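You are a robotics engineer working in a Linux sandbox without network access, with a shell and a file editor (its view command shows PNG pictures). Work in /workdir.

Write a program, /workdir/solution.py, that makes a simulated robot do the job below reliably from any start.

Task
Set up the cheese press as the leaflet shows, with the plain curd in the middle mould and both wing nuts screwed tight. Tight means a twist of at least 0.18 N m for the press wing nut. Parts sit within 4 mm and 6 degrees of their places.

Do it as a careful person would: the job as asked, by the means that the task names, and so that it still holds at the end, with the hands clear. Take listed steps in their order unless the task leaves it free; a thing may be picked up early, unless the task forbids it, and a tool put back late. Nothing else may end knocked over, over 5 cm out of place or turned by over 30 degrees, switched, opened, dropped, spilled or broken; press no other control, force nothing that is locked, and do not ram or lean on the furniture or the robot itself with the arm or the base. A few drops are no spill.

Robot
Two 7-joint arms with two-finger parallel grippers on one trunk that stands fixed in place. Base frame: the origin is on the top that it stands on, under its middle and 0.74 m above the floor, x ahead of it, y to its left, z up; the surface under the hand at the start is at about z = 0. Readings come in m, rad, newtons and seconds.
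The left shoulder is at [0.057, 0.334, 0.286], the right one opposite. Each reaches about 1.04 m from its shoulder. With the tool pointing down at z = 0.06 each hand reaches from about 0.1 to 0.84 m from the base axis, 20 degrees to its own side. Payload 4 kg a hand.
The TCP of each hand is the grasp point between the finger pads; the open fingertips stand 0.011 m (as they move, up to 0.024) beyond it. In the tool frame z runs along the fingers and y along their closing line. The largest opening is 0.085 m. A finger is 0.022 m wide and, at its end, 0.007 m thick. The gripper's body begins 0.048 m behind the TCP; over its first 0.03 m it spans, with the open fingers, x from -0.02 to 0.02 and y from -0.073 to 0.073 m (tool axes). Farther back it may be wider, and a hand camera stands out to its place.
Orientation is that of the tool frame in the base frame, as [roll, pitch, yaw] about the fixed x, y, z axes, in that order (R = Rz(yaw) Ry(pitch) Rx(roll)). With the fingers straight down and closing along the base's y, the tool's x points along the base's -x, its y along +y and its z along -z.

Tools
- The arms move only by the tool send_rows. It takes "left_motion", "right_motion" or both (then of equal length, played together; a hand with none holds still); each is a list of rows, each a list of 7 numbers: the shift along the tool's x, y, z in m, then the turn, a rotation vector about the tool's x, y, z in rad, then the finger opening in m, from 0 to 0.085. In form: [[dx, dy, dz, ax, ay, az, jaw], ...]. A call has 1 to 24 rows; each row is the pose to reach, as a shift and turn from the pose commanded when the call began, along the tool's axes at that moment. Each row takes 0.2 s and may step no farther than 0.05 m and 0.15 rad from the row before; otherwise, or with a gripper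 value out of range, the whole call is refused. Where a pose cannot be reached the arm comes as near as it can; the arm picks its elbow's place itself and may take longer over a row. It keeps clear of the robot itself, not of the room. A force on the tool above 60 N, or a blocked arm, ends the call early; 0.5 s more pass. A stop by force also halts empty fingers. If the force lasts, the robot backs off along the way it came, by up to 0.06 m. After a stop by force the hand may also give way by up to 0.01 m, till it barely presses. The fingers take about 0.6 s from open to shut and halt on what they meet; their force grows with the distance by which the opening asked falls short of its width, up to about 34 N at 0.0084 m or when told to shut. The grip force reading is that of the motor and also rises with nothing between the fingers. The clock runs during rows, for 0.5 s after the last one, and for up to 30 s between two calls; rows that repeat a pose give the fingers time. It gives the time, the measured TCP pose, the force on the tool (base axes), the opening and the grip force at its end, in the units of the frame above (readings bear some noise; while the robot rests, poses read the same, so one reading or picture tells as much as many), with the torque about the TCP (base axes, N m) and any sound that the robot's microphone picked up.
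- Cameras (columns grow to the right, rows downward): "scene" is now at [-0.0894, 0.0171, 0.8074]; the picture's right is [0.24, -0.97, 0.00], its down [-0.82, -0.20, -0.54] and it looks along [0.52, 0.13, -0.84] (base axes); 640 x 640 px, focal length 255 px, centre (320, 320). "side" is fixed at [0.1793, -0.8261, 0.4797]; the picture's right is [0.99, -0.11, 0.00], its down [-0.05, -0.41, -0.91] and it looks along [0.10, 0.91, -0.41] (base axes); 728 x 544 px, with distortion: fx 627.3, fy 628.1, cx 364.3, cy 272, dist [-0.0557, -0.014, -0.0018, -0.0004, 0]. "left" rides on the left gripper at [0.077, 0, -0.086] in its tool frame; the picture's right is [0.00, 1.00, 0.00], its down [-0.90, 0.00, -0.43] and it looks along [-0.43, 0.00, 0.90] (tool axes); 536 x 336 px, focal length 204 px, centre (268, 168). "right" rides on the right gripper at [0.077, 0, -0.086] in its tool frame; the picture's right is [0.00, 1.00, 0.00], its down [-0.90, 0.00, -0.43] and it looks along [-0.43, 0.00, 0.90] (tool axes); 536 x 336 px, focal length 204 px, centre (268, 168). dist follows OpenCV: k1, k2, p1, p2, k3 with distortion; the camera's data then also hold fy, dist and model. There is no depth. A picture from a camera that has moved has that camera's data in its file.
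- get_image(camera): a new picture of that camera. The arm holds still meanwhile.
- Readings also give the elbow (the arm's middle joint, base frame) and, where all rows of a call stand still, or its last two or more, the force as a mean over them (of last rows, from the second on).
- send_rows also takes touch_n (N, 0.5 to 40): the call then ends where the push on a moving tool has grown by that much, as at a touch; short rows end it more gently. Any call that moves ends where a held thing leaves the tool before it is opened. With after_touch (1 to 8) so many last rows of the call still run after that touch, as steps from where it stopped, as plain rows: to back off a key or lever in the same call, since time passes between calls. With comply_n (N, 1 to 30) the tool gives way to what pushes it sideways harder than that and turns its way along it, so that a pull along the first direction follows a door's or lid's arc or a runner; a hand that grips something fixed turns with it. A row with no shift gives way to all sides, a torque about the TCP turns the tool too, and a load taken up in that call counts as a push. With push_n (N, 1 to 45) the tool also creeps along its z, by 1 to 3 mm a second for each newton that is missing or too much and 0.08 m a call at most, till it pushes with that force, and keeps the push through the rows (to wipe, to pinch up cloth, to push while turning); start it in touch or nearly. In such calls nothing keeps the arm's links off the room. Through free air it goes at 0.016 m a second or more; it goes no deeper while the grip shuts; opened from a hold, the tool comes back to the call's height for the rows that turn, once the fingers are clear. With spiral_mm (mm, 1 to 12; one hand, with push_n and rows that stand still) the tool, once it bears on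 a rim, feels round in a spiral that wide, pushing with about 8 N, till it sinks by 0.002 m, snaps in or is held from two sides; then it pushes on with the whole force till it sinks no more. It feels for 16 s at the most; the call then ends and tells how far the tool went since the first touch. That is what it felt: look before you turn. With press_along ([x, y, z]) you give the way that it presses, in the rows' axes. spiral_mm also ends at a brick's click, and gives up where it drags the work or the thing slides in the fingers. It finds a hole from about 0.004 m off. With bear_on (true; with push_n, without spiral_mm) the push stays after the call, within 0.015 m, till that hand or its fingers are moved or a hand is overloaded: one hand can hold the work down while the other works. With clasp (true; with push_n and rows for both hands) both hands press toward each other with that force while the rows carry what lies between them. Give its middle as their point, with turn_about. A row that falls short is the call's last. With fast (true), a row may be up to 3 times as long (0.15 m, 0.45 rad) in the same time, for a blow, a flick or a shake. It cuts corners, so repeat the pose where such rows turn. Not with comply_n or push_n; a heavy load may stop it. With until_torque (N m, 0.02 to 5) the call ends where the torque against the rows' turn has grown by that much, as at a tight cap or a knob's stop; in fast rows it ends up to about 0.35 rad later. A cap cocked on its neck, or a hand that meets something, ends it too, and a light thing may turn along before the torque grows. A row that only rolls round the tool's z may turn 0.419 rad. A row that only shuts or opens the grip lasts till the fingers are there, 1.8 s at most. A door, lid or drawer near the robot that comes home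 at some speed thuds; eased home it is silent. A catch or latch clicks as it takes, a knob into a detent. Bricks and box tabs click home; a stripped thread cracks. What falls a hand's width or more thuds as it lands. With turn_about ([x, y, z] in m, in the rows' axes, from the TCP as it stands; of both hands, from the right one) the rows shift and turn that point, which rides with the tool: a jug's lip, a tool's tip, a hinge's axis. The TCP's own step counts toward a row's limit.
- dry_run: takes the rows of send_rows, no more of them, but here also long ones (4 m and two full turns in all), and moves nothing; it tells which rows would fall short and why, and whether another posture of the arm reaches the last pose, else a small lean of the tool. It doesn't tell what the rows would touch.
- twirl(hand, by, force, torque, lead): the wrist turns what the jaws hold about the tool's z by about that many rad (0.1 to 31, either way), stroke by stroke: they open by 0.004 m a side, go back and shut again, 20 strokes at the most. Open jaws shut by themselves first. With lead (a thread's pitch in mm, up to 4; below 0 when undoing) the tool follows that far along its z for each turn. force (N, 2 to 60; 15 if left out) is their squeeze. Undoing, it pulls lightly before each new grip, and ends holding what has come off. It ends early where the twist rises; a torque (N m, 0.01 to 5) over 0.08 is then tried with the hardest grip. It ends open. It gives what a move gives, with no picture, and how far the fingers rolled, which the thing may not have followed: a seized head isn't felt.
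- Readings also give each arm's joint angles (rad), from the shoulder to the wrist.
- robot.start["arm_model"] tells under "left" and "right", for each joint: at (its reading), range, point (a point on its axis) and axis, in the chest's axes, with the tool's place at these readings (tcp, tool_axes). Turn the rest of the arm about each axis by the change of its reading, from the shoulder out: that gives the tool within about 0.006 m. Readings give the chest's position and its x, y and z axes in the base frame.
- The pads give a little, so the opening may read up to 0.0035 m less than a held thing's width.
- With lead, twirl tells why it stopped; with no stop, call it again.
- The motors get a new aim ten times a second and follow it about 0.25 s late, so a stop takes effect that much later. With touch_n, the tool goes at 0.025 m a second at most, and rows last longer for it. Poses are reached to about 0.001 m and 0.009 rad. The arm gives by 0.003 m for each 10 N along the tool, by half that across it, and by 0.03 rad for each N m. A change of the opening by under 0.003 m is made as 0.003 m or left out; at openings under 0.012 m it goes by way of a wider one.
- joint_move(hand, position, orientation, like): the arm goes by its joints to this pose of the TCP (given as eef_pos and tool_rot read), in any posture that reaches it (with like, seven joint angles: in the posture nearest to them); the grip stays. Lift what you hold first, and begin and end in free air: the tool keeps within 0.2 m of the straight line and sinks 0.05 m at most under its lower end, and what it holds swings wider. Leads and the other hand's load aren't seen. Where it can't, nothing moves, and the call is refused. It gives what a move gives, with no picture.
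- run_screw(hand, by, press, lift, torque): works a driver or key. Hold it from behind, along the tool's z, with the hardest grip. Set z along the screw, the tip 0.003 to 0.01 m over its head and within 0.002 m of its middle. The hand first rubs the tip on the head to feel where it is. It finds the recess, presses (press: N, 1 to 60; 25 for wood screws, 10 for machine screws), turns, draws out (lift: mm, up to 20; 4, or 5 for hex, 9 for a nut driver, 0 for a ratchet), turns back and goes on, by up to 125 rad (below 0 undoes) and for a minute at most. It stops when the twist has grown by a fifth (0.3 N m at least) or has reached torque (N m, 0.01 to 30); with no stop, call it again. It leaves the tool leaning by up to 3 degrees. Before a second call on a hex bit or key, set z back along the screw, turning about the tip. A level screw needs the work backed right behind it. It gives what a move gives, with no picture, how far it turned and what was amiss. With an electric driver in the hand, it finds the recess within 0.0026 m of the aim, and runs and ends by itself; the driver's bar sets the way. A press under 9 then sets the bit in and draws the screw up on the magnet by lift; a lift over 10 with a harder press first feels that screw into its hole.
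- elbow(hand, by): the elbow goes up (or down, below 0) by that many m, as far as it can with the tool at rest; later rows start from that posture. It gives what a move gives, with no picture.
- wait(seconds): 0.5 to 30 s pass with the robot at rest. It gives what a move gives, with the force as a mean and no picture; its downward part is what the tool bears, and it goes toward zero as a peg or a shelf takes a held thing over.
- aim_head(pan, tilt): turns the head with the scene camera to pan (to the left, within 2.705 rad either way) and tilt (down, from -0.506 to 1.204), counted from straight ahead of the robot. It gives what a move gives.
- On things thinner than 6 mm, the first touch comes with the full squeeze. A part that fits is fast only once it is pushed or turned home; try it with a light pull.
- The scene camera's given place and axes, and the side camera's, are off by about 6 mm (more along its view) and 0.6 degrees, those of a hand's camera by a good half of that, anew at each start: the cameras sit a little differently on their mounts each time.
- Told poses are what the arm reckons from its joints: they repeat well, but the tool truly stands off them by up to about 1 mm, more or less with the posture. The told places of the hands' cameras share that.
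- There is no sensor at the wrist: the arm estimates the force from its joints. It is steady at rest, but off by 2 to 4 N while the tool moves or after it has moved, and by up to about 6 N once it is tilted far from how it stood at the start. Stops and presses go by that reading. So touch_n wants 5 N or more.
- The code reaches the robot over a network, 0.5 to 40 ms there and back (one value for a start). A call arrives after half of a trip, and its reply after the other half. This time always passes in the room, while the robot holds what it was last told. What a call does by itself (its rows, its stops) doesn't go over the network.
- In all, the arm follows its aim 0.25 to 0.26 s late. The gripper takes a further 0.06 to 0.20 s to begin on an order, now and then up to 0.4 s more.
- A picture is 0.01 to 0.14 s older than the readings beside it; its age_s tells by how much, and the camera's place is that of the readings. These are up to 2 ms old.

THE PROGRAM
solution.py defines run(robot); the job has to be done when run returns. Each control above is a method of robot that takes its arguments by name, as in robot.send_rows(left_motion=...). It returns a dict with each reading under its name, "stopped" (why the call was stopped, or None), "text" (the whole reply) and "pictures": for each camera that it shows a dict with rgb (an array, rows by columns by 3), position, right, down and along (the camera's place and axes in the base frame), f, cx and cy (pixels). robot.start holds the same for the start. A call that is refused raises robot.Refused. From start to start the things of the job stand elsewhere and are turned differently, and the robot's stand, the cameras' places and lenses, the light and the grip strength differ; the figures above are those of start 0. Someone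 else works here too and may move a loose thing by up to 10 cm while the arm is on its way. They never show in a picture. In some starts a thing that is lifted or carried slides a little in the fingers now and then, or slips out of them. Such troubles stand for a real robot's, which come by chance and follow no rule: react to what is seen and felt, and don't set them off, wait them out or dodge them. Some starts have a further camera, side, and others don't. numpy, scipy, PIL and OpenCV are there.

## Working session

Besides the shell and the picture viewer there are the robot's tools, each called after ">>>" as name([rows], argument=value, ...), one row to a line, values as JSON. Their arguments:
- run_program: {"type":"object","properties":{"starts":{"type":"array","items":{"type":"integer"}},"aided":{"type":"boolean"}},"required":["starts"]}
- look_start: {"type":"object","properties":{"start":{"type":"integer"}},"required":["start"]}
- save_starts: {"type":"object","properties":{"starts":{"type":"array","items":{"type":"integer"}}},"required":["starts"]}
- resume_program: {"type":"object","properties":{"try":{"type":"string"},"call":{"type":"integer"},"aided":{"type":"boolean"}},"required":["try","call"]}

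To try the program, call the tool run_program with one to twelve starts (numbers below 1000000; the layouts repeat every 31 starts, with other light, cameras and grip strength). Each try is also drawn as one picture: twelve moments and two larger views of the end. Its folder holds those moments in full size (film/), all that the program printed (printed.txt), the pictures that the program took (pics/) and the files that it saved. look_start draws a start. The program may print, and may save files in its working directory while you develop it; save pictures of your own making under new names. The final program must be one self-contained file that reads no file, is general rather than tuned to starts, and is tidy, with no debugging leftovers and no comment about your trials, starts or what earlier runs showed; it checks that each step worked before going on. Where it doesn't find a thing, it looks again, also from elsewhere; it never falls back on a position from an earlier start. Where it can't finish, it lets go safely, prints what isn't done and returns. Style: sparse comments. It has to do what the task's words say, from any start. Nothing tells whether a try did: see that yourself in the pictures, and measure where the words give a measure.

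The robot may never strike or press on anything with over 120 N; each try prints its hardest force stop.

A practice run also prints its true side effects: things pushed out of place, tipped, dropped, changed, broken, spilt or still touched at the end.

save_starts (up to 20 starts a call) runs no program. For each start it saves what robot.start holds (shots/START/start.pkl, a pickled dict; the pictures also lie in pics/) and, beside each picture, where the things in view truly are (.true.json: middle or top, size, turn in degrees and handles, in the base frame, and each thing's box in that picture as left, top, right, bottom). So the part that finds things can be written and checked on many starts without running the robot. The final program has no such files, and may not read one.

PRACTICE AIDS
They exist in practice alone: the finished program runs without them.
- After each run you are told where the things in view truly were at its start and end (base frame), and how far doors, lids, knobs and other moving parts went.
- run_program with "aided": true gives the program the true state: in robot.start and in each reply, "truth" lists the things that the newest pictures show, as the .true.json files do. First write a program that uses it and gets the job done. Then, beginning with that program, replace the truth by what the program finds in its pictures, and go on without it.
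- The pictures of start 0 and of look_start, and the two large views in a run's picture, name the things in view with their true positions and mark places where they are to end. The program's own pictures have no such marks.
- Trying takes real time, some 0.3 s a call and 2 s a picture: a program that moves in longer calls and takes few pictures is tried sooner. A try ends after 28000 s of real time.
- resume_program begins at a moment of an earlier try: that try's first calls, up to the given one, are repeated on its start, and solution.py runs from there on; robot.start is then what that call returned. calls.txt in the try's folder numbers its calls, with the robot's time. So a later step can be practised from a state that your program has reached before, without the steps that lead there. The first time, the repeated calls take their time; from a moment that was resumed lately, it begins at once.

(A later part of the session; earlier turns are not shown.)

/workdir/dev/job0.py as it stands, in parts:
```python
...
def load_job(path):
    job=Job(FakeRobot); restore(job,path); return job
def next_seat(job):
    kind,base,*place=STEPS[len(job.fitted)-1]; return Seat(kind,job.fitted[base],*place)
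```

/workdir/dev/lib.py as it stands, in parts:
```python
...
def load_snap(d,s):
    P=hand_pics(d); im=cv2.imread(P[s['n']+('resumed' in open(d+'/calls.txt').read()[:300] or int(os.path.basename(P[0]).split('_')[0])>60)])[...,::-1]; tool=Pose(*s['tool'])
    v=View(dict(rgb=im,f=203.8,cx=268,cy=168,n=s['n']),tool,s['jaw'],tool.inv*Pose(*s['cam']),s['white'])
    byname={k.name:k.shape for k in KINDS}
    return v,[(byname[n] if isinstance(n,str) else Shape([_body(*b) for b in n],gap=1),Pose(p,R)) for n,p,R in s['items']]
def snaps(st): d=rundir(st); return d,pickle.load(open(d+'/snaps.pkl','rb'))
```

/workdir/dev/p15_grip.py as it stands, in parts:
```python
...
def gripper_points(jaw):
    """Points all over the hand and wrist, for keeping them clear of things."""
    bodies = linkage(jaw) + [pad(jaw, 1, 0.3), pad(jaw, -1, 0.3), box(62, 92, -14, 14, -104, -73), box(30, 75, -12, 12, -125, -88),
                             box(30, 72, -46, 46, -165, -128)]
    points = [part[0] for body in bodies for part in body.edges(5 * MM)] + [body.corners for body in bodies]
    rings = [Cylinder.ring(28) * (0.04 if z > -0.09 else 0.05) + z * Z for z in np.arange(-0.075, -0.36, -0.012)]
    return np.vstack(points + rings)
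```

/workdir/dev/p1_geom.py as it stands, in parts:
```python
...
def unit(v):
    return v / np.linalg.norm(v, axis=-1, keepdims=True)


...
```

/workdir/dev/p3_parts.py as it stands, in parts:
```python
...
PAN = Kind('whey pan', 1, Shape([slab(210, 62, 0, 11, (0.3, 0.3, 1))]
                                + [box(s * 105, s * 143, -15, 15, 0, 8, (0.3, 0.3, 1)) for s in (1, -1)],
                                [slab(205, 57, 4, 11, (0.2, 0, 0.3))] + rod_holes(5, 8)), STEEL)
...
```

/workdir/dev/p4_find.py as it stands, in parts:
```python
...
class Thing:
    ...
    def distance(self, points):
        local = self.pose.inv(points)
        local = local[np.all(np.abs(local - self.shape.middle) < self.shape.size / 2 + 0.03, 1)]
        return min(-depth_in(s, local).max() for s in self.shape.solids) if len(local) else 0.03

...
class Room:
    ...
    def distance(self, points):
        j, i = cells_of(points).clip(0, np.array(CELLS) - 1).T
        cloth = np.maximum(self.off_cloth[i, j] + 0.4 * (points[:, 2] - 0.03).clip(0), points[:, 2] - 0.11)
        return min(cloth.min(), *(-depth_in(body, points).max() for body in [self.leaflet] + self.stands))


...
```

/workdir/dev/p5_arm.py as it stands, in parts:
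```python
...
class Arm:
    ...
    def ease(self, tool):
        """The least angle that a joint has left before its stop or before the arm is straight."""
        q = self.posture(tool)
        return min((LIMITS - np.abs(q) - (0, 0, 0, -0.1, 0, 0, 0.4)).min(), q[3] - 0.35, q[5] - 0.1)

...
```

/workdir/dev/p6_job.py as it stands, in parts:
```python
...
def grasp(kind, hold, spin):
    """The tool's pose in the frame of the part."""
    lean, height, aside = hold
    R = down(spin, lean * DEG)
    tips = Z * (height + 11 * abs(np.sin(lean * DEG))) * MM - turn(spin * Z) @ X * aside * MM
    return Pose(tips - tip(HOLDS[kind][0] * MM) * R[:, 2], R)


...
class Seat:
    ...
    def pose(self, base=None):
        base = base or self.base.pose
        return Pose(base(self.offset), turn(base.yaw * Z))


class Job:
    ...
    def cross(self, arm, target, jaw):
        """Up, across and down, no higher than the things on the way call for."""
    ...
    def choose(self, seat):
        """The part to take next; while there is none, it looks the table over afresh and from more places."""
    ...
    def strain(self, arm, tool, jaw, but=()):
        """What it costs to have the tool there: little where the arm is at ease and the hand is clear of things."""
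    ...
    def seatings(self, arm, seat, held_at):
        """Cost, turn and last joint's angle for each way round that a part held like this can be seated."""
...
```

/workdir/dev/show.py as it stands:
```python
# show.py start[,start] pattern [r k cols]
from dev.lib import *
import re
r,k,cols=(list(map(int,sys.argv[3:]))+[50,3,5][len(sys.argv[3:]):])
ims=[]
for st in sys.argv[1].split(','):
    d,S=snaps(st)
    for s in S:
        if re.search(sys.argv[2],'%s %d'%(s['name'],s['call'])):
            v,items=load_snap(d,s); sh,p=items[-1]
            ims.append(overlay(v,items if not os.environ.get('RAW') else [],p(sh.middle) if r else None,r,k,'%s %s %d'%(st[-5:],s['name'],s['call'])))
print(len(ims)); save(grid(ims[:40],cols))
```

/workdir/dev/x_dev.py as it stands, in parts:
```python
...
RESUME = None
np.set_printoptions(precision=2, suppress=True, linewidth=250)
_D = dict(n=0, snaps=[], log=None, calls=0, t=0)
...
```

```bash
cd /workdir; for s in 2 6 10; do echo "--- $s"; ./lg $s "== wing" 34 150; done
```

```text
--- 2
 755 == wing nut [128.    0.  151.5]
 755   plan left cost 2.3 lean 0 [ 0.66  2.13  0.5  -0.01] [ 0.39  1.91  0.96 -2.21]
 761   seen wing nut 0.50 moved [-0.12 -1.33 -0.07] z 7.9 tilt 0.1
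 761   there 0.50
 766   there 0.46
 767   touched short [-0.42 -0.51  2.52]
 767   TROUBLE the fingers met something beside the wing nut [(0.0216, 0.2), (0.0852, 0.0)]
 769   plan right cost 2.7 lean 0 [ 0.68  2.07  0.54 -0.24] [0.72 1.27 1.22 2.23]
 780   seen wing nut 0.62 moved [0.33 0.14 0.  ] z 8.0 tilt 0.1
 780   there 0.52
 785   there 0.50
 786   touched short [0.23 0.68 2.12]
 788   grip 15.6 [0.23 0.88 4.22] F 17.4
 799   in hand 0.49 0.44 [-0.43  0.02  0.01  1.85] [ 0.55  0.03  1.22 -8.17] w 15.6
 799   seat [0.41 0.58 0.15] -0.00 support [0.49 0.54 0.3 ]
 803    settle 3 [-0.17  0.33 -0.33 -0.17  0.33 -0.33]
 804   on rod True [ 0.25 -0.07 -2.24]
 805   turned [ 3.05  1.53 -2.84] [-0.2  0.3  4.1] 0.094 0.0156
 806   loose [ 2.95  1.53 -2.84]
 808   turned [-0.45 -0.27 -4.44] [-2.7 -1.2  5.9] -2.745 0.0144
 809   loose [-0.35 -0.27 -4.44]
 811    stop stopped in row 5 (right hand): the held thing left the tool; the commanded pose is now the measured one [ 1.1  1.1 -0.1] [-0.19  0.13 -0.
 811   TROUBLE stopped in row 5 (right hand): the held thing left the tool; the commanded pose is now the measured one [(0.0852, 0.0), (0.0064, 0.0)]
 813   shift right cost 2.1 [ 0.25 -0.12  0.04] 15 [ 0.18 -0.03  0.03] 15
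 825   seen wing nut 0.41 moved [1.1  1.19 1.34] z 7.2 tilt 0.0
 825   there 0.38
 825   shift right cost 2.1 [ 0.26 -0.12  0.04] 15 [ 0.18 -0.03  0.03] 15
 834   there 0.39
 836   grip 39.3 [-0.35 -0.52  0.27] F 20.7
 836   TROUBLE the fingers missed the wing nut [(0.0852, 0.0), (0.0393, 20.7)]
 838   plan left cost 2.0 lean 0 [ 0.81  1.69  0.74 -1.53] [ 0.39  1.91  0.96 -2.21]
 847   seen wing nut 0.55 moved [-1.58 -0.1   0.08] z 8.1 tilt 0.0
 847   there 0.55
 852   there 0.56
--- 6
 907 == wing nut [128.    0.  151.5]
 907   plan left cost 105.7 lean 0 [0.75 1.89 0.49 0.31] [ 0.39  1.91  0.96 -2.21]
 907   shift right cost 51.7 [0.53 0.16 0.04] 35 [0.24 0.08 0.04] 20
 918   seen spring 0.39 moved [10.37  8.4  -0.28] z 23.7 tilt 89.2
 918   there 0.36
 918   shift right cost 58.7 [0.53 0.12 0.03] 55 [0.48 0.28 0.04] 40
 930   seen spring 0.33 moved [ 7.22  9.69 -1.81] z 11.9 tilt 89.0
 930   there 0.32
 930   plan left cost 1.8 lean 0 [ 0.69  2.04  0.55 -1.7 ] [ 0.39  1.91  0.96 -2.21]
 931    short [-14.1   2.9  -9.5] [-0.77 -3.2  -0.45] [0.53 0.12 0.3 ] [ 1.83  0.96  1.39  1.56 -0.38  0.58 -0.73]
 942   seen wing nut 0.48 moved [0.45 0.14 0.68] z 8.3 tilt 0.0
 942   there 0.46
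 947   there 0.44
 948   touched short [ 0.38 -0.69  8.2 ]
 948   TROUBLE the fingers met something beside the wing nut [(0.0211, 0.1), (0.0853, 0.0)]
 950   plan right cost 2.2 lean 0 [0.66 2.13 0.51 1.52] [0.72 1.26 1.22 2.23]
 962   seen wing nut 0.39 moved [ 1.66 -0.48 -0.17] z 7.8 tilt 0.1
 962   there 0.32
 967   there 0.27
 968   touched short [0.09 0.54 8.2 ]
 968   TROUBLE the fingers met something beside the wing nut [(0.0847, 0.1), (0.0207, 0.0)]
 970   plan left cost 2.5 lean 0 [0.69 2.04 0.55 1.45] [ 0.39  1.91  0.96 -2.21]
 970   shift left cost 2.1 [ 0.25 -0.02  0.04] 0 [ 0.12 -0.03  0.03] 0
 979   seen wing nut 0.41 moved [-1.28  0.62 -0.91] z 7.1 tilt 0.0
 979   there 0.33
 979   shift left cost 2.1 [ 0.24 -0.01  0.04] 0 [ 0.12 -0.03  0.03] 0
 985   there 0.32
 987   grip 39.1 [-0.35 -0.58  0.01] F 21.5
 987   TROUBLE the fingers missed the wing nut [(0.0391, 21.5), (0.0853, 0.0)]
 989   plan left cost 2.5 lean 0 [0.69 2.04 0.55 1.44] [ 0.39  1.91  0.96 -2.21]
 995   seen wing nut 0.50 moved [-0.53  0.05 -0.17] z 7.8 tilt 0.0
 995   there 0.43
1000   there 0.40
1001   touched short [ 0.32 -0.65  7.92]
--- 10
 765 == wing nut [128.    0.  151.5]
 765   shift right cost 61.5 [0.53 0.19 0.02] 55 [0.47 0.26 0.03] 55
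 777   seen spring 0.60 moved [ 8.   -0.7   1.86] z 10.3 tilt 89.9
 777   there 0.54
 777   shift left cost 2.0 [0.21 0.03 0.03] 15 [0.22 0.07 0.04] 15
 786   seen wing nut 0.46 moved [ 1.72  1.74 -0.45] z 0.9 tilt 16.4
 786   there 0.46
 786   shift left cost 1.8 [0.21 0.04 0.03] 0 [0.23 0.07 0.04] 16
 792   there 0.45
 794   grip 28.8 [-0.9   0.94  1.44] F 2.7
 794   TROUBLE the fingers missed the wing nut [(0.0288, 2.7), (0.0852, 0.1)]
 796   shift right cost 1.9 [0.21 0.04 0.03] 0 [ 0.14 -0.05  0.03] 16
 803   seen wing nut 0.59 moved [-1.56 -2.11  1.12] z 1.7 tilt 0.1
 803   there 0.48
 803   shift right cost 2.0 [0.21 0.04 0.03] 0 [0.22 0.08 0.04] 0
 809   there 0.44
 811   grip 28.4 [-0.03  0.68  2.19] F 1.1
 811   TROUBLE the fingers missed the wing nut [(0.0852, 0.0), (0.0284, 1.1)]
 813   shift right cost 2.5 [0.2  0.03 0.03] 15 [ 0.14 -0.05  0.03] 15
 820   seen wing nut 0.47 moved [ 0.99 -0.05  0.64] z 0.6 tilt 0.1
 820   there 0.42
 820   shift right cost 2.7 [0.21 0.03 0.03] 15 [ 0.14 -0.05  0.03] 15
 826   there 0.41
 828   grip 28.4 [-0.24  0.86  2.01] F 0.2
 828   TROUBLE the fingers missed the wing nut [(0.0852, 0.0), (0.0284, 0.2)]
 830   shift left cost 4.8 [0.21 0.04 0.03] 15 [0.23 0.07 0.04] 15
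 837   seen wing nut 0.55 moved [-0.33 -0.34  1.28] z 1.3 tilt 0.1
 837   there 0.43
 837   shift left cost 3.8 [0.21 0.04 0.03] 15 [0.23 0.07 0.04] 15
 843   there 0.42
 845   grip 25.6 [ 1.73 -0.9   3.  ] F 3.7
 845   TROUBLE the fingers missed the wing nut [(0.0256, 3.7), (0.0852, 0.1)]
 847   shift right cost 6.4 [0.21 0.04 0.03] 15 [0.23 0.08 0.04] 15
 854   seen wing nut 0.53 moved [ 3.37 -0.43 -2.01] z -2.0 tilt 0.0
```

```bash
cd /workdir; ./lg 25 "== washer" 50 150; for s in 3 2 10 17 25 6; do echo "--- $s"; sed '/== wing/q' runs/023_start$s/log.txt | grep -a "TROUBLE\|SOUND\|spiral\|pressed\|shift\|short\|enter True" | head -12| cut -c1-130; done
```

```text
 865 == washer [128.    0.  147.5]
 865   plan left cost 2.2 lean 0 [ 1.02  1.14  1.04 -1.47] [ 0.45  1.83  0.97 -1.55]
 873   seen washer 0.72 moved [-0.07  0.22  0.89] z 16.0 tilt 0.0
 873   there 0.67
 878   there 0.55
 880   grip 23.9 [ 0.   -0.43  0.32] F 25.3
 891   in hand 0.80 0.80 [-0.39 -0.28 -0.15  1.38] [-0.73 -0.11  0.27  1.25] w 23.9
 891   seat [ 0.43 -0.11 -0.04] 0.00 support [0.42 0.55 0.44]
 892    settle 0 [-0.1  -0.29 -0.51 -0.1  -0.29 -0.51]
 893   enter False [-0.55 -0.08  4.29] depth 13.0 release 3.0 [-0.7 -0.3  0.7]
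 893   down [-0.55 -0.08  4.29] [-0.7 -0.3  0.7]
 901   placed [-0.44  0.14  1.44] yaw 0.00 tilt 0.4 judge 0.62
 901 == washer [-128.     0.   147.5]
 901   plan left cost 3.6 lean 15 [ 1.12  0.93  1.16 -1.7 ] [ 0.8   1.15  1.27 -1.72]
 907   seen washer 0.57 moved [-0.11  0.24 -0.51] z 15.6 tilt 0.0
 907   there 0.59
 908   dry left hand would fall short: row 3 (row 3: the arm would meet the other arm; short by 0.012 m and 0.0 rad; no clear posture reaches the last
 908   TROUBLE the washer is out of reach this way [(0.0853, 0.0), (0.0853, 0.0)]
 910   plan left cost 4.3 lean 15 [1.12 0.93 1.15 1.44] [0.8  1.15 1.27 1.43]
 917   seen washer 0.42 moved [ 0.06 -0.34  0.78] z 16.3 tilt 0.1
 917   there 0.36
 918   dry left hand would fall short: row 3 (row 3: the arm would meet the other arm; short by 0.012 m and 0.0 rad; no clear posture reaches the last
 918   TROUBLE the washer is out of reach this way [(0.0853, 0.0), (0.0853, 0.0)]
 920   plan right cost 4.4 lean 15 [ 0.6   2.41  0.53 -0.64] [ 0.49  1.8   1.17 -0.57]
 920   shift left cost 3.2 [ 0.25 -0.31  0.04] 15 [ 0.23 -0.03  0.03] 15
 926   seen washer 0.39 moved [ 0.38  0.15 -0.38] z 15.9 tilt 0.0
 926   there 0.32
 926   shift left cost 3.2 [ 0.25 -0.31  0.04] 15 [ 0.23 -0.03  0.03] 15
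 932   there 0.28
 934   grip 22.3 [-0.46 -1.74  4.33] F 23.9
 941   set down [ 0.23 -0.03  0.01]
 941   plan right cost 1.6 lean 0 [0.65 2.18 0.47 1.39] [0.35 2.03 0.91 1.32]
 948   seen washer 0.57 moved [ 2.01 -0.7  -1.93] z 7.1 tilt 0.0
 948   there 0.43
 948   TROUBLE the washer lies otherwise than it seemed [(0.0853, 0.2), (0.0853, 0.0)]
 950   plan right cost 3.7 lean 0 [ 0.65  2.18  0.48 -1.48] [ 0.34  2.02  0.91 -1.56]
 957   seen washer 0.74 moved [-1.13 -0.09  0.58] z 8.6 tilt 0.0
 957   there 0.67
 962   there 0.77
 964   grip 22.3 [-0.15 -0.55  0.07] F 24.1
 967    stop stopped in row 6 (right hand): the held thing left the tool; the commanded pose is now the measured one [-0.6  2.4  0.1] [-0.36  0.01  0.
 967   TROUBLE stopped in row 6 (right hand): the held thing left the tool; the commanded pose is now the measured one [(0.0853, 0.2), (0.0136, 0.0)]
 996 stock [('wing nu', 163, -134, 9, 0, 0.52), ('wing nu', 151, -61, 8, 0, 0.49)]
1047 stock [('wing nu', 163, -134, 9, 0, 0.52), ('wing nu', 151, -61, 10, 0, 0.51)]
1047   TROUBLE no washer is in sight [(0.0853, 0.0), (0.0853, 0.1)]
1073 stock [('wing nu', 151, -61, 9, 0, 0.5), ('wing nu', 164, -134, 10, 0, 0.5)]
1124 stock [('wing nu', 163, -134, 10, 0, 0.52), ('wing nu', 151, -61, 9, 0, 0.51), ('wing nu', 164, -128, 20, 0, 0.26)]
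1124   TROUBLE no washer is in sight [(0.0853, 0.1), (0.0853, 0.0)]
1150 stock [('wing nu', 163, -134, 8, 0, 0.52), ('wing nu', 151, -62, 8, 0, 0.48), ('wing nu', 165, -128, 16, 0, 0.31)]
1201 stock [('wing nu', 163, -134, 9, 0, 0.53), ('wing nu', 151, -61, 10, 0, 0.51), ('wing nu', 164, -128, 21, 0, 0.26)]
--- 3
 526   TROUBLE the spring lies otherwise than it seemed [(0.0852, 0.0), (0.0852, 0.1)]
--- 2
 552   TROUBLE the spring lies otherwise than it seemed [(0.0852, 0.0), (0.0852, 0.0)]
--- 10
 173   TROUBLE the mould is no longer there [(0.0852, 0.1), (0.0852, 0.1)]
--- 17
 157   enter True [0.1  0.24 1.45] depth 4.0 release 0.0 [0.9 0.8 0.7]
 240   enter True [0.06 0.02 0.32] depth 4.0 release 0.0 [ 0.9 -0.3  2.4]
 569   pressed [ 0.08 -0.16 19.1 ]
 581   pressed [-0.52  0.44  0.1 ]
 599   TROUBLE the spring lies otherwise than it seemed [(0.0853, 0.1), (0.0849, 0.2)]
 601   shift right cost 10.0 [ 0.26 -0.    0.03] 0 [ 0.33 -0.11  0.05] 0
 613   shift right cost 1.9 [ 0.26 -0.    0.03] 0 [ 0.16 -0.04  0.03] 19
 622   TROUBLE the spring is no longer there [(0.0853, 0.1), (0.0232, 0.2)]
 688   TROUBLE stopped in row 4 (right hand): the held thing left the tool; the commanded pose is now the measured one [(0.0853, 0
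--- 25
  59   TROUBLE stopped in row 4 (left hand): the held thing left the tool; the commanded pose is now the measured one [(0.0533, 0.
  98   TROUBLE the whey pan is no longer there [(0.0763, 0.2), (0.0853, 0.2)]
 320   enter True [0.42 0.25 0.33] depth 4.0 release 0.0 [0.2 0.2 1.9]
 529   TROUBLE the follower lies otherwise than it seemed [(0.0853, 0.0), (0.0853, 0.1)]
 531   shift right cost 24.7 [ 0.31 -0.46  0.03] 15 [0.46 0.24 0.04] 60
 543   TROUBLE the follower lies otherwise than it seemed [(0.0853, 0.0), (0.0853, 0.1)]
 545   shift right cost 25.5 [ 0.3  -0.46  0.03] 0 [0.46 0.24 0.04] 60
 551   shift right cost 26.6 [ 0.31 -0.46  0.03] 0 [0.46 0.25 0.04] 60
 566   shift left cost 12.5 [0.48 0.25 0.05] 15 [ 0.47 -0.43  0.04] 60
 576   shift left cost 12.6 [0.5  0.24 0.04] 15 [ 0.47 -0.35  0.04] 60
 585   TROUBLE the follower is no longer there [(0.058, 0.1), (0.0853, 0.0)]
 758   TROUBLE stopped in row 4 (right hand): the held thing left the tool; the commanded pose is now the measured one [(0.0853, 0
--- 6
 203   TROUBLE the mould is no longer there [(0.0853, 0.0), (0.0853, 0.1)]
 475   TROUBLE the follower lies otherwise than it seemed [(0.0853, 0.0), (0.0853, 0.0)]
 477   shift right cost 77.9 [ 0.31 -0.42  0.03] 0 [0.47 0.27 0.04] 60
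 484   shift right cost 73.1 [ 0.31 -0.42  0.03] 0 [ 0.42 -0.4   0.05] 20
 500   shift right cost 10.8 [ 0.42 -0.41  0.04] 15 [ 0.53 -0.55  0.03] 60
 677   TROUBLE stopped in row 4 (right hand): the held thing left the tool; the commanded pose is now the measured one [(0.0853, 0
 720   TROUBLE stopped in row 4 (right hand): the held thing left the tool; the commanded pose is now the measured one [(0.0853, 0
 764   TROUBLE stopped in row 6 (right hand): the held thing left the tool; the commanded pose is now the measured one [(0.0853, 0
```

```bash
cd /workdir; ./py dev/show.py 10,6 "see (spring|wing nut) (777|786|803|820|918|930|942|962|979)" 36 3 8; cat dev/det.py | head -40
```

```text
22
from dev.lib import *
NAMES={'cheese press foot':FOOT,'whey pan':PAN,'draining plate':PLATE,'cheese mould':MOULD,'chilli curd':CHILLI,'plain curd':PLAIN,'herb curd':HERB,'cheese follower':FOLLOWER,'wooden press bar':WOOD_BAR,'red press bar':RED_BAR,'press spring':SPRING,'brass press washer':WASHER}
def compare(things,T):
    out=[]
    for t in T:
        k=NAMES[t['name']]; c=[x for x in things if x.kind is k]
        if not c: out.append('MISS '+k.name); continue
        x=min(c,key=lambda x:np.linalg.norm(x.middle-t['centre'])); e=(x.middle-t['centre'])*1e3
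        if np.linalg.norm(e)>3 or abs(x.pose.tilt/DEG-t['tilt'])>4: out.append('%s %s tilt %.0f/%d s%.2f'%(k.name,e.round(1),x.pose.tilt/DEG,t['tilt'],x.score))
    return out
if __name__=='__main__':
  ims=[]
  for st in (24,28,31,36,43,69,112,147):
    t0=time.time(); S=survey_views(st); V=S['left']+S['right']
    T=pickle.load(open('runs/005_start%d/truth.pkl'%st,'rb'))
    room=Room(V); foot=detect([FOOT],V,[],room)[0]
    for h in S:
        X2=[View(s,toolof(s),0.085,CAMERA,S[h][0].white) for s in shots('005_start%d'%st) if s['hand']==h and s['name'] in('cal1','cal7') and (st,h) not in ((112,'right'),(28,'right'),(31,'left'))]
        est=calibrate(S[h]+X2,foot.pose)
        for v in S[h]: v.set_mount(est)
    room=Room(V); things=detect([k for k in KINDS for _ in range(k.count)],V,[],room)
    print(st,len(things),round(time.time()-t0),compare(things,T),[(t.kind.name[0],round(t.pose.tilt/DEG)) for t in things if t.kind in(SPRING,NUT)])
    im=topmap(V,things); im[room.open[::-1,::-1]==0]//=2; cv2.polylines(im,[np.array(CELLS,np.int32)-1-cells_of(room.board.polygon)],True,(255,0,255)); ims.append(im[40:330,60:660])
  save(grid(ims,2))
```

View /workdir/pics/a.png

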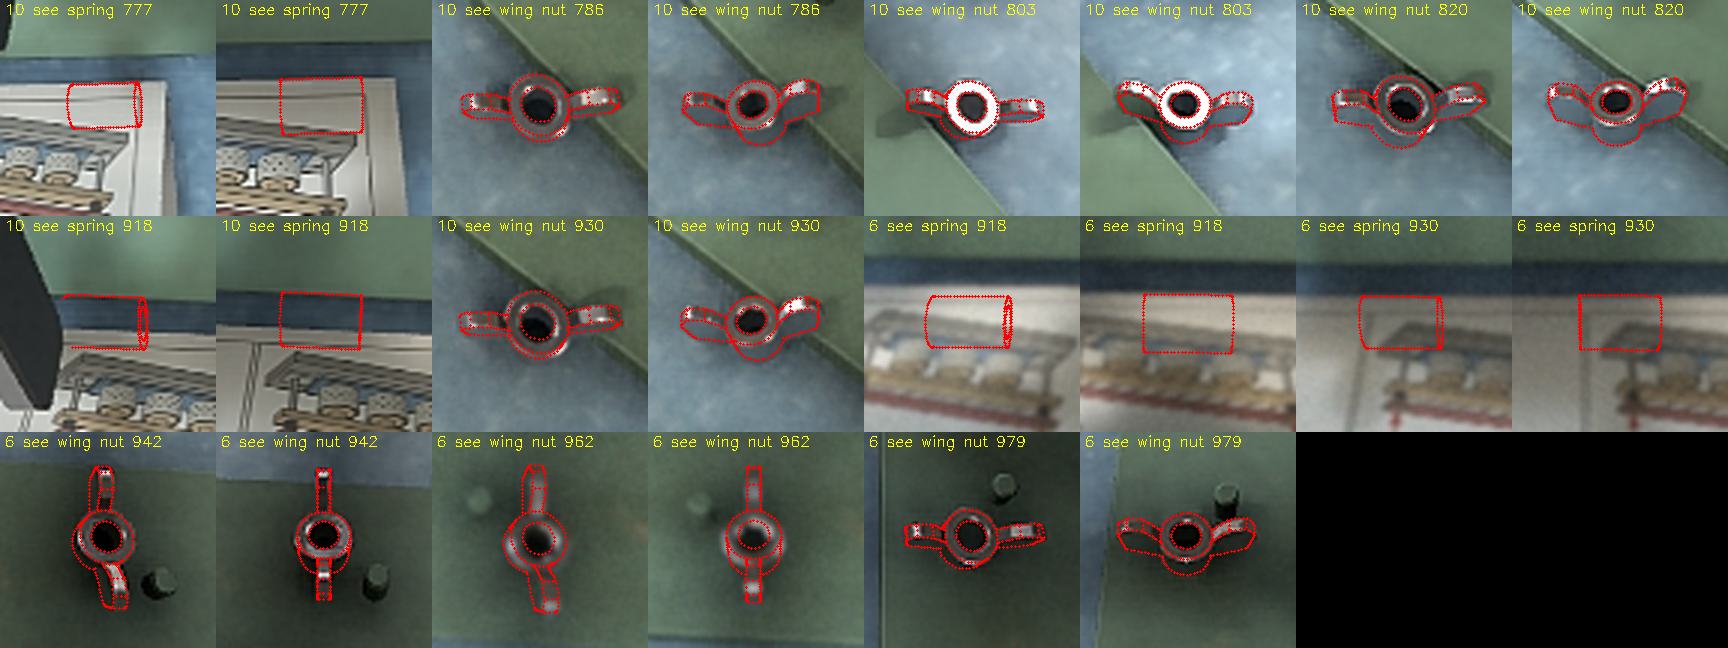

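```bash
cd /workdir; ./py dev/show.py 25,6 "see follower (529|543|551|566|576|585|475|484|500)" 45 2 8; cp pics/a.png pics/b.png; ./py dev/show.py 8,1 "(placed|seat) whey pan|see whey pan 50" 0 1 3; for s in 6 25 17; do grep -a -B4 "stop stopped in row [46]" runs/023_start$s/log.txt | grep -a "seen\|grip\|stop" | cut -c1-110; done
```

```text
12
9
 669   seen red bar 0.93 moved [ 0.37 -0.85  0.16] z 18.0 tilt 0.4
 676   grip 24.1 [ 0.67 -0.04 -0.19] F 18.0
 677    stop stopped in row 4 (right hand): the held thing left the tool; the commanded pose is now the measur
 712   seen red bar 0.94 moved [ 0.16 -0.64 -0.48] z 17.8 tilt 0.4
 719   grip 24.1 [-0.37  0.09 -0.23] F 17.7
 720    stop stopped in row 4 (right hand): the held thing left the tool; the commanded pose is now the measur
 755   seen red bar 0.93 moved [ 0.25 -0.15 -0.15] z 17.8 tilt 0.4
 762   grip 24.1 [ 0.5  -0.7   0.07] F 18.8
 764    stop stopped in row 6 (right hand): the held thing left the tool; the commanded pose is now the measur
  50   seen whey pan 0.85 moved [ 0.42  0.47 -0.85] z 7.4 tilt 0.7
  57   grip 62.0 [-0.38  0.    0.02] F 24.4
  59    stop stopped in row 4 (left hand): the held thing left the tool; the commanded pose is now the measure
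 750   seen spring 0.58 moved [-0.14 -0.26 -0.62] z 8.3 tilt 0.0
 757   grip 16.1 [ 0.56  0.32 -0.05] F 22.9
 758    stop stopped in row 4 (right hand): the held thing left the tool; the commanded pose is now the measur
 957   seen washer 0.74 moved [-1.13 -0.09  0.58] z 8.6 tilt 0.0
 964   grip 22.3 [-0.15 -0.55  0.07] F 24.1
 967    stop stopped in row 6 (right hand): the held thing left the tool; the commanded pose is now the measur
 679   seen red bar 0.91 moved [0.51 0.9  0.1 ] z 17.2 tilt 0.6
 686   grip 23.9 [ 0.03 -0.08  0.54] F 35.8
 688    stop stopped in row 4 (right hand): the held thing left the tool; the commanded pose is now the measur
 991    stop stopped in row 4 (right hand): the force on the tool passed its limit at 62 N (the readings are f
```

View /workdir/pics/b.png

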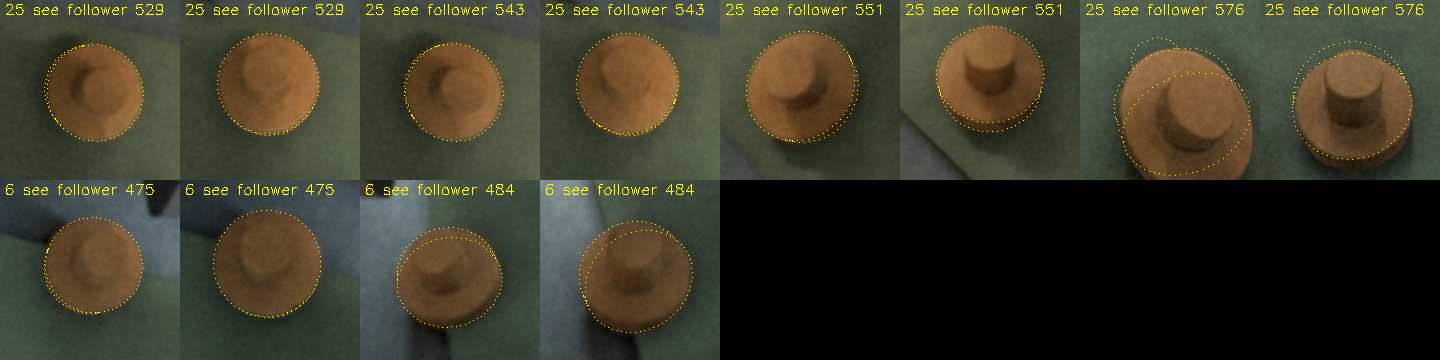

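View /workdir/pics/a.png

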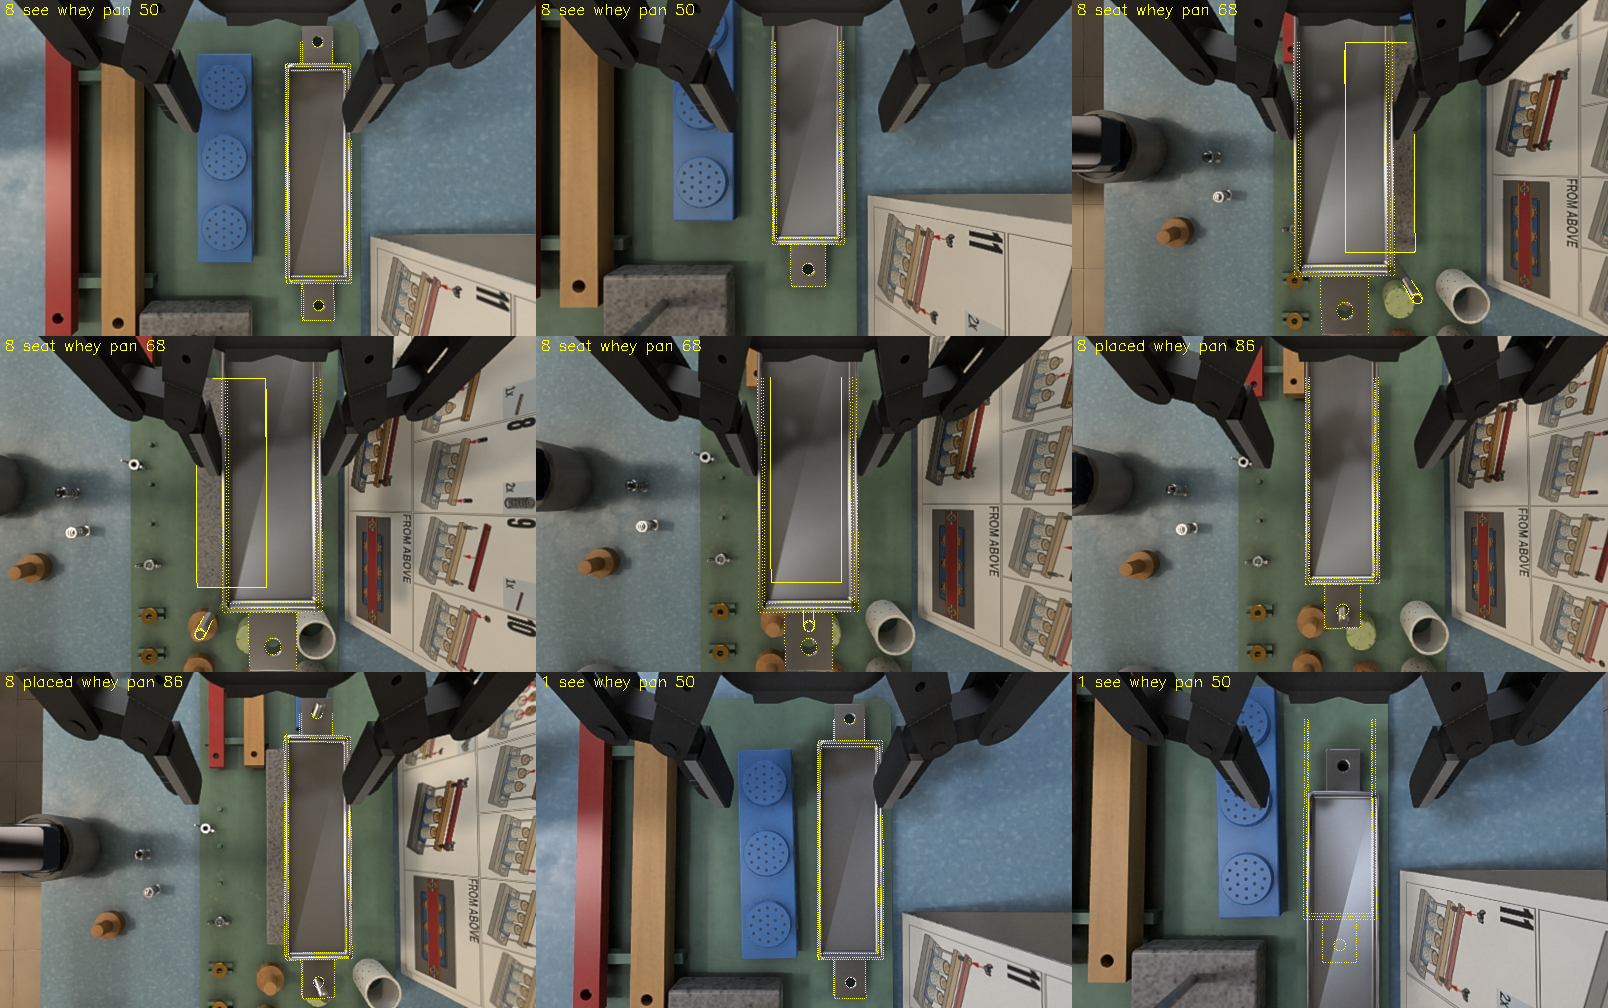

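```bash
cd /workdir; ./lg 6 "== red bar" 44 125 | grep -av "there\|stock\|TROUB"; ./lg 17 "== spring" 18 125 | grep -av "there\|stock";  grep -a -A1 "== red bar" runs/023_start*/log.txt | grep -a plan | cut -c10-120
```

```text
 662 == red bar [  0.    0.  139.5]
 662   plan right cost 2.6 lean 15 [0.94 1.37 0.64 0.09] [0.49 1.83 0.71 0.68]
 669   seen red bar 0.93 moved [ 0.37 -0.85  0.16] z 18.0 tilt 0.4
 676   grip 24.1 [ 0.67 -0.04 -0.19] F 18.0
 677    stop stopped in row 4 (right hand): the held thing left the tool; the commanded pose is now the measured one [-0.4  2
 705   plan right cost 2.6 lean 15 [0.94 1.37 0.63 0.11] [0.49 1.83 0.71 0.68]
 712   seen red bar 0.94 moved [ 0.16 -0.64 -0.48] z 17.8 tilt 0.4
 719   grip 24.1 [-0.37  0.09 -0.23] F 17.7
 720    stop stopped in row 4 (right hand): the held thing left the tool; the commanded pose is now the measured one [1.  0. 
 748   plan right cost 2.6 lean 15 [0.94 1.37 0.64 0.11] [0.49 1.83 0.71 0.68]
 755   seen red bar 0.93 moved [ 0.25 -0.15 -0.15] z 17.8 tilt 0.4
 762   grip 24.1 [ 0.5  -0.7   0.07] F 18.8
 764    stop stopped in row 6 (right hand): the held thing left the tool; the commanded pose is now the measured one [-0.2  1
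 792   plan right cost 2.6 lean 15 [0.94 1.36 0.64 0.13] [0.49 1.83 0.71 0.68]
 799   seen red bar 0.93 moved [ 0.47  0.08 -0.85] z 17.5 tilt 0.4
 806   grip 24.1 [-0.55 -0.68  0.01] F 18.1
 818   in hand 0.92 0.92 [-0.53 -0.1   0.62  0.25] [-0.41 -0.06  0.54  0.13] w 24.1
 818   seat [ 0.17 -0.78 -0.52] 0.01 support [0.71 0.59 0.72]
 819    settle 0 [ 0.15  0.23  0.74  0.2   0.23 -0.41]
 820   enter False [-0.09  0.03 12.94] depth 21.0 release 0.0 [ 1.5  0.8 -0.6]
 822   down [ 0.21  0.03 -0.56] [-0.6 -1.3  4.3]
 830   placed [0.21 0.48 0.02] yaw 0.06 tilt 0.5 judge 0.81
 830 == washer [128.    0.  147.5]
 830   plan left cost 2.0 lean 0 [ 0.91  1.41  0.9  -1.5 ] [ 0.4   1.93  0.94 -1.43]
 840   seen washer 0.70 moved [0.11 0.55 0.27] z 15.4 tilt 0.1
 847   grip 24.1 [-0.44  0.03  0.47] F 18.0
 858   in hand 0.82 0.79 [-0.67 -0.24 -0.22  1.25] [-6.87 -0.02 10.01 -8.49] w 24.1
 858   seat [0.49 0.24 0.  ] -0.00 support [0.57 0.61 0.41]
 526 == spring [128.    0.  115.5]
 526   plan left cost 1.5 lean 20 [0.66 2.24 0.55 2.24] [0.5  1.91 1.01 2.17]
 532   seen spring 0.64 moved [-0.15  0.09 -1.27] z 5.7 tilt 0.0
 539   grip 16.1 [-0.48 -0.24 -0.12] F 33.2
 550   in hand 0.49 0.44 [ 0.71  0.01  0.25 -3.74] [-2.64 -0.02 12.06 -9.49] w 16.1
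 550   seat [ 0.31 -0.13 -0.12] 0.00 support [0.52 0.75 0.4 ]
 553    settle 2 [ 0.13 -0.29  0.1   0.13 -0.29  0.1 ]
 554   enter False [ 0.3  -0.22 36.89] depth 45.0 release 0.0 [ 2.6 -1.3  1.5]
 558   down [-0.   -0.12 19.69] [0.9 0.2 0.6]
 566   placed [-0.62 -0.94 17.11] yaw 0.00 tilt 0.3 judge 0.62
 568    settle 0 [-0.32  0.04 -0.1 ]
 569   pressed [ 0.08 -0.16 19.1 ]
 577   placed [-0.19 -1.04 17.05] yaw 0.00 tilt 0.6 judge 0.53
 579    settle 0 [-0.42 -0.16 -0.5 ]
 581   pressed [-0.52  0.44  0.1 ]
 589   placed [-1.33  0.57 -0.35] yaw 0.00 tilt 0.7 judge 0.54
start10/log.txt- 644   plan right cost 2.6 lean 15 [0.94 1.37 0.64 0.09] [0.49 1.84 0.71 0.68]
start17/log.txt- 666   plan right cost 3.6 lean 15 [1.14 0.87 0.91 0.16] [0.61 1.59 0.79 0.53]
start2/log.txt- 640   plan right cost 2.6 lean 15 [0.94 1.37 0.64 0.09] [0.49 1.84 0.71 0.68]
start25/log.txt- 825   plan right cost 2.5 lean 15 [0.85 1.62 0.5  0.04] [0.42 1.97 0.68 0.81]
start3/log.txt- 606   plan right cost 2.6 lean 15 [0.94 1.37 0.64 0.09] [0.49 1.83 0.71 0.68]
start6/log.txt- 662   plan right cost 2.6 lean 15 [0.94 1.37 0.64 0.09] [0.49 1.83 0.71 0.68]
```

```bash
cd /workdir; cat > /tmp/a.py <<'EOF'
from dev.job0 import *
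job=load_job('023_start1/state42.pkl'); seat=next_seat(job); th=job.choose(seat); th.pose=th.pose+np.array([0.003,-0.1,0])
print(job.room.back, job.room.board.polygon[:,:2])
for arm in job.arms:
  for hold in [(25,1.2,15),(15,1.2,15),(0,1.2,0),(0,1.2,30),(15,1.2,40),(25,1.2,50)]:
    out=[]
    for spin in (0,np.pi):
        t=th.pose*grasp(PAN,hold,spin); P=t(gripper_points(0.076))
        out+= [job.strain(arm,t,0.076,[th]),arm.ease(t),job.room.distance(P)*1e3,job.foot.distance(P)*1e3]
    print(arm.name,hold,np.array(out),np.array([c for c,_,_ in job.seatings(arm,seat,grasp(PAN,hold,0))]))
EOF
./py /tmp/a.py; cat dev/x_nut.py | head -60
```

```text
0.5379999113082886 [[ 0.54 -0.43]
 [ 0.22 -0.43]
 [ 0.22  0.43]
 [ 0.54  0.43]]
left (25, 1.2, 15) [ 71.37   0.37 -13.39  15.04    inf  -0.03 -13.45  13.02] [8.63  inf]
left (15, 1.2, 15) [ 69.44   0.4  -12.78  14.25  72.95   0.07 -12.82  17.08] [6.18  inf]
left (0, 1.2, 0) [ 67.79   0.58 -12.24  17.83  68.3    0.31 -12.24  17.83] [5.2 inf]
left (0, 1.2, 30) [ 67.94   0.6  -12.28  14.26  67.65   0.35 -12.2   86.82] [7.28  inf]
left (15, 1.2, 40) [ 69.56   0.4  -12.81  13.89  72.64   0.08 -12.79  40.37] [5.9 inf]
left (25, 1.2, 50) [ 71.6    0.35 -13.44  13.04    inf  -0.02 -13.4   34.89] [8.52  inf]
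right (25, 1.2, 15) [   inf  -0.32 -13.39  15.04  71.93   0.45 -13.45  13.02] [ inf 8.66]
right (15, 1.2, 15) [   inf   0.02 -12.78  14.25  69.95   0.69 -12.82  17.08] [ inf 6.19]
right (0, 1.2, 0) [ 72.57   0.08 -12.24  17.83  69.29   0.51 -12.24  17.83] [inf 5.2]
right (0, 1.2, 30) [ 72.42   0.08 -12.28  14.26  72.77   0.34 -12.2   86.82] [ inf 7.28]
right (15, 1.2, 40) [ 77.02   0.06 -12.81  13.89  69.88   0.71 -12.79  40.37] [ inf 5.91]
right (25, 1.2, 50) [   inf  -0.32 -13.44  13.04  71.83   0.5  -13.4   34.89] [ inf 8.55]

def roll(arm, angle, step, **o):
    n = int(np.ceil(abs(angle) / step)); hit = False
    poses = [arm.aim * Pose(R=turn(Z * angle * (k + 1) / n)) for k in range(n)]
    for k in range(0, n, 24):
        if arm.send(poses[k:k + 24], **o): return True
    return False
def st(arm, tag):
    note(tag, 'p', (arm.tool.p - _D['p0']) / MM, 'q7 %.2f' % arm.joints[6], 'F', arm.force, 'T', arm.torque, 'w %.1f' % (arm.width / MM), arm.squeeze)
def _assemble(self):
    try: self.install(Seat(NUT, self.foot, ROD_X, 151.5, ROD_TOP))
    except SystemExit: pass
    arm = [a for a in self.arms if a.held][0]
    _D['p0'] = arm.tool.p - Z * 0.003; st(arm, 'above')
    axis = (arm.tool * arm.grip).p; top = arm.aim; note('grip', arm.grip.p / MM)
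    def spin(angle, step, **o):
        n = int(np.ceil(abs(angle) / step))
        return arm.send([arm.aim.turned(-Z * angle * (k + 1) / n, axis) for k in range(n)], **o)
    spin(-1.5, 0.14); st(arm, 'back')
    arm.feel(arm.aim + Z * -0.009, 0.005, 5); st(arm, 'felt')
    spin(np.pi, 0.14, push_n=5); st(arm, 'turn')
    t = arm.feel(arm.aim + Z * 0.004, 0.004, 5); st(arm, 'pull %s' % t)
    yaw = np.arctan2(-arm.tool.R[1, 0], -arm.tool.R[0, 0])
    z = BOARD_TOP + 0.1535 + tip(0.0144)
    at = lambda a: Pose(np.r_[axis[:2], z], down(a))
    arm.held = None
    limit = 0.12
    for k in range(30):
        arm.set_jaw(0.048)
        arm.go(at(yaw)); roll(arm, -np.pi, 0.4); arm.go(at(yaw + np.pi))
        if k % 4 == 0: snap('nut', [arm.look()], [(NUT.shape, Pose(np.r_[axis[:2], 0.16], turn(yaw * Z)))])
        arm.set_jaw(0.004); st(arm, 'shut')
        t = roll(arm, np.pi, 0.14, until_torque=limit); st(arm, '  turned %s %.2f' % (t, limit))
        y = np.arctan2(-arm.tool.R[1, 0], -arm.tool.R[0, 0]); note('     by %.2f' % ((yaw + np.pi - y + 0.5) % (2 * np.pi) - 0.5))
        if t: limit += 0.08
        yaw = yaw + wrap(y - yaw, np.pi)
        arm.set_jaw(0.048); arm.aim = arm.tool
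        arm.go(at(y)); roll(arm, wrap(y - yaw), 0.4)
        if limit > 0.7: break
Job.assemble = _assemble
```

```bash
cd /workdir; python - <<'EOF'
import cv2,numpy as np
a=cv2.imread('start0/pics/000_side.png'); b=cv2.imread('runs/023_start1/pics/000_side.png'); print(b is None)
c=cv2.imread('runs/023_start1/pics/000_scene.png')
cv2.imwrite('pics/a.png',np.hstack([a,cv2.resize(c,(544,544))]))
EOF
cat start0/pics/000_side.json | head -c 900; ls runs/023_start1/pics | head -30
```

```text
False
{"position": [0.1793, -0.8261, 0.4797], "right": [0.9939, -0.1103, 0.0], "down": [-0.0455, -0.4103, -0.9108], "along": [0.1004, 0.9053, -0.4128], "f": 627.3, "cx": 364.3, "cy": 272.0, "fy": 628.1, "dist": [-0.0557, -0.014, -0.0018, -0.0004, 0], "model": "radial", "age_s": 0.018}000_left.json
000_left.png
000_right.json
000_right.png
000_scene.json
000_scene.png
000_side.json
000_side.png
009_left.json
009_left.png
012_left.json
012_left.png
016_left.json
016_left.png
019_left.json
019_left.png
023_left.json
023_left.png
027_left.json
027_left.png
034_right.json
034_right.png
038_right.json
038_right.png
041_right.json
041_right.png
045_right.json
045_right.png
049_right.json
049_right.png
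```

View /workdir/pics/a.png

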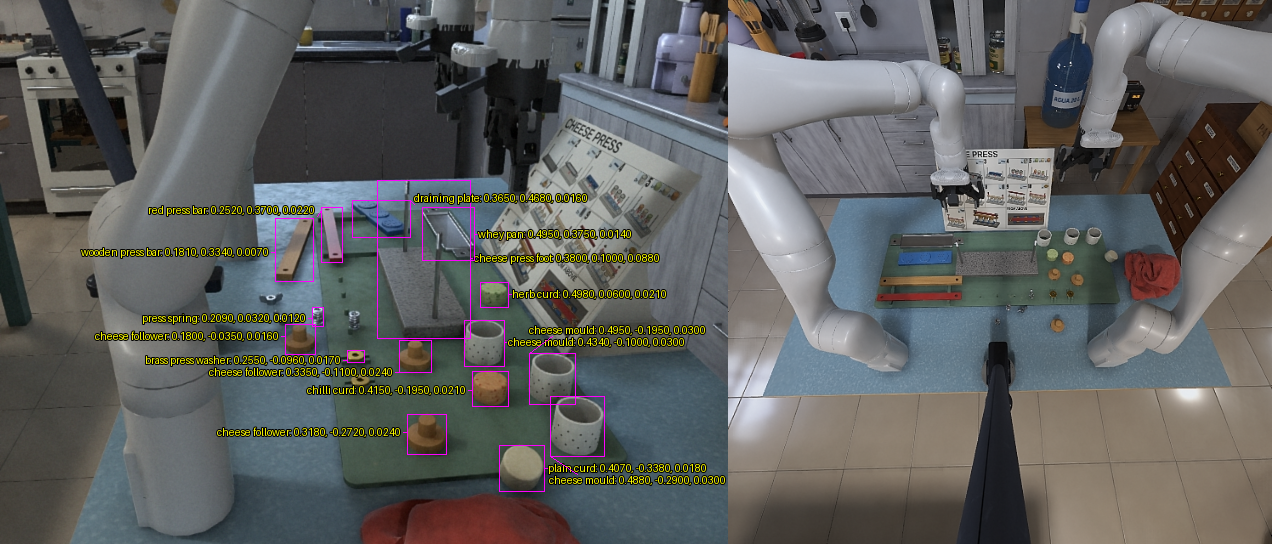

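```bash
cd /workdir; cat > /tmp/a.py <<'EOF'
from dev.lib import *
from scipy.optimize import least_squares
d,S=snaps('023_start8'); ss=[s for s in S if s['name']=='see whey pan'][:2]
V=[load_snap(d,s)[0] for s in ss]
fl=lambda u,v:np.array([535-u,335-v],float)
def ray(v,uv): return unit(v.pose.R@np.r_[(uv-v.centre)/v.f,1])
obs=[[(370,236),(535,221)],[(868-536,194),(535,181)]]
N=[]
for v,o in zip(V,obs):
    r=[ray(v,fl(*p)) for p in o]; print('corner',v.pose.p-r[0]*v.pose.p[2]/r[0][2], 'far at y=0.19..', [v.pose.p+r[1]*(y-v.pose.p[1])/r[1][1] for y in (0.19,0.2)]); N.append(np.cross(*r))
print(unit(np.cross(*N)))
import json
c=json.load(open('start0/pics/000_side.json'))
for uv in ((567,117),(700,168)):
    n=cv2.undistortPoints(np.array([[uv]],float),np.array([[627.3,0,364.3],[0,628.1,272],[0,0,1]]),np.array(c['dist']))[0,0]
    r=n[0]*np.array(c['right'])+n[1]*np.array(c['down'])+np.array(c['along']); p=np.array(c['position'])
    print([p+r*(y-p[1])/r[1] for y in ((0.29,0.30) if uv[0]<600 else (-0.09,-0.1))])
EOF
./py /tmp/a.py 2>&1 | sed 's/array//g'; sed -i 's/precision=2/precision=3/' /dev/null
```

```text
corner [0.55 0.21 0.  ] far at y=0.19.. [([ 0.9 ,  0.19, -0.13]), ([ 0.85,  0.2 , -0.09])]
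corner [0.55 0.21 0.  ] far at y=0.19.. [([ 1.4 ,  0.19, -0.5 ]), ([ 1.2 ,  0.2 , -0.35])]
[ 0.99  0.04 -0.12]
[([0.68, 0.29, 0.27]), ([0.68, 0.3 , 0.26])]
[([ 0.7 , -0.09,  0.27]), ([ 0.7 , -0.1 ,  0.27])]sed: couldn't edit /dev/null: not a regular file
```

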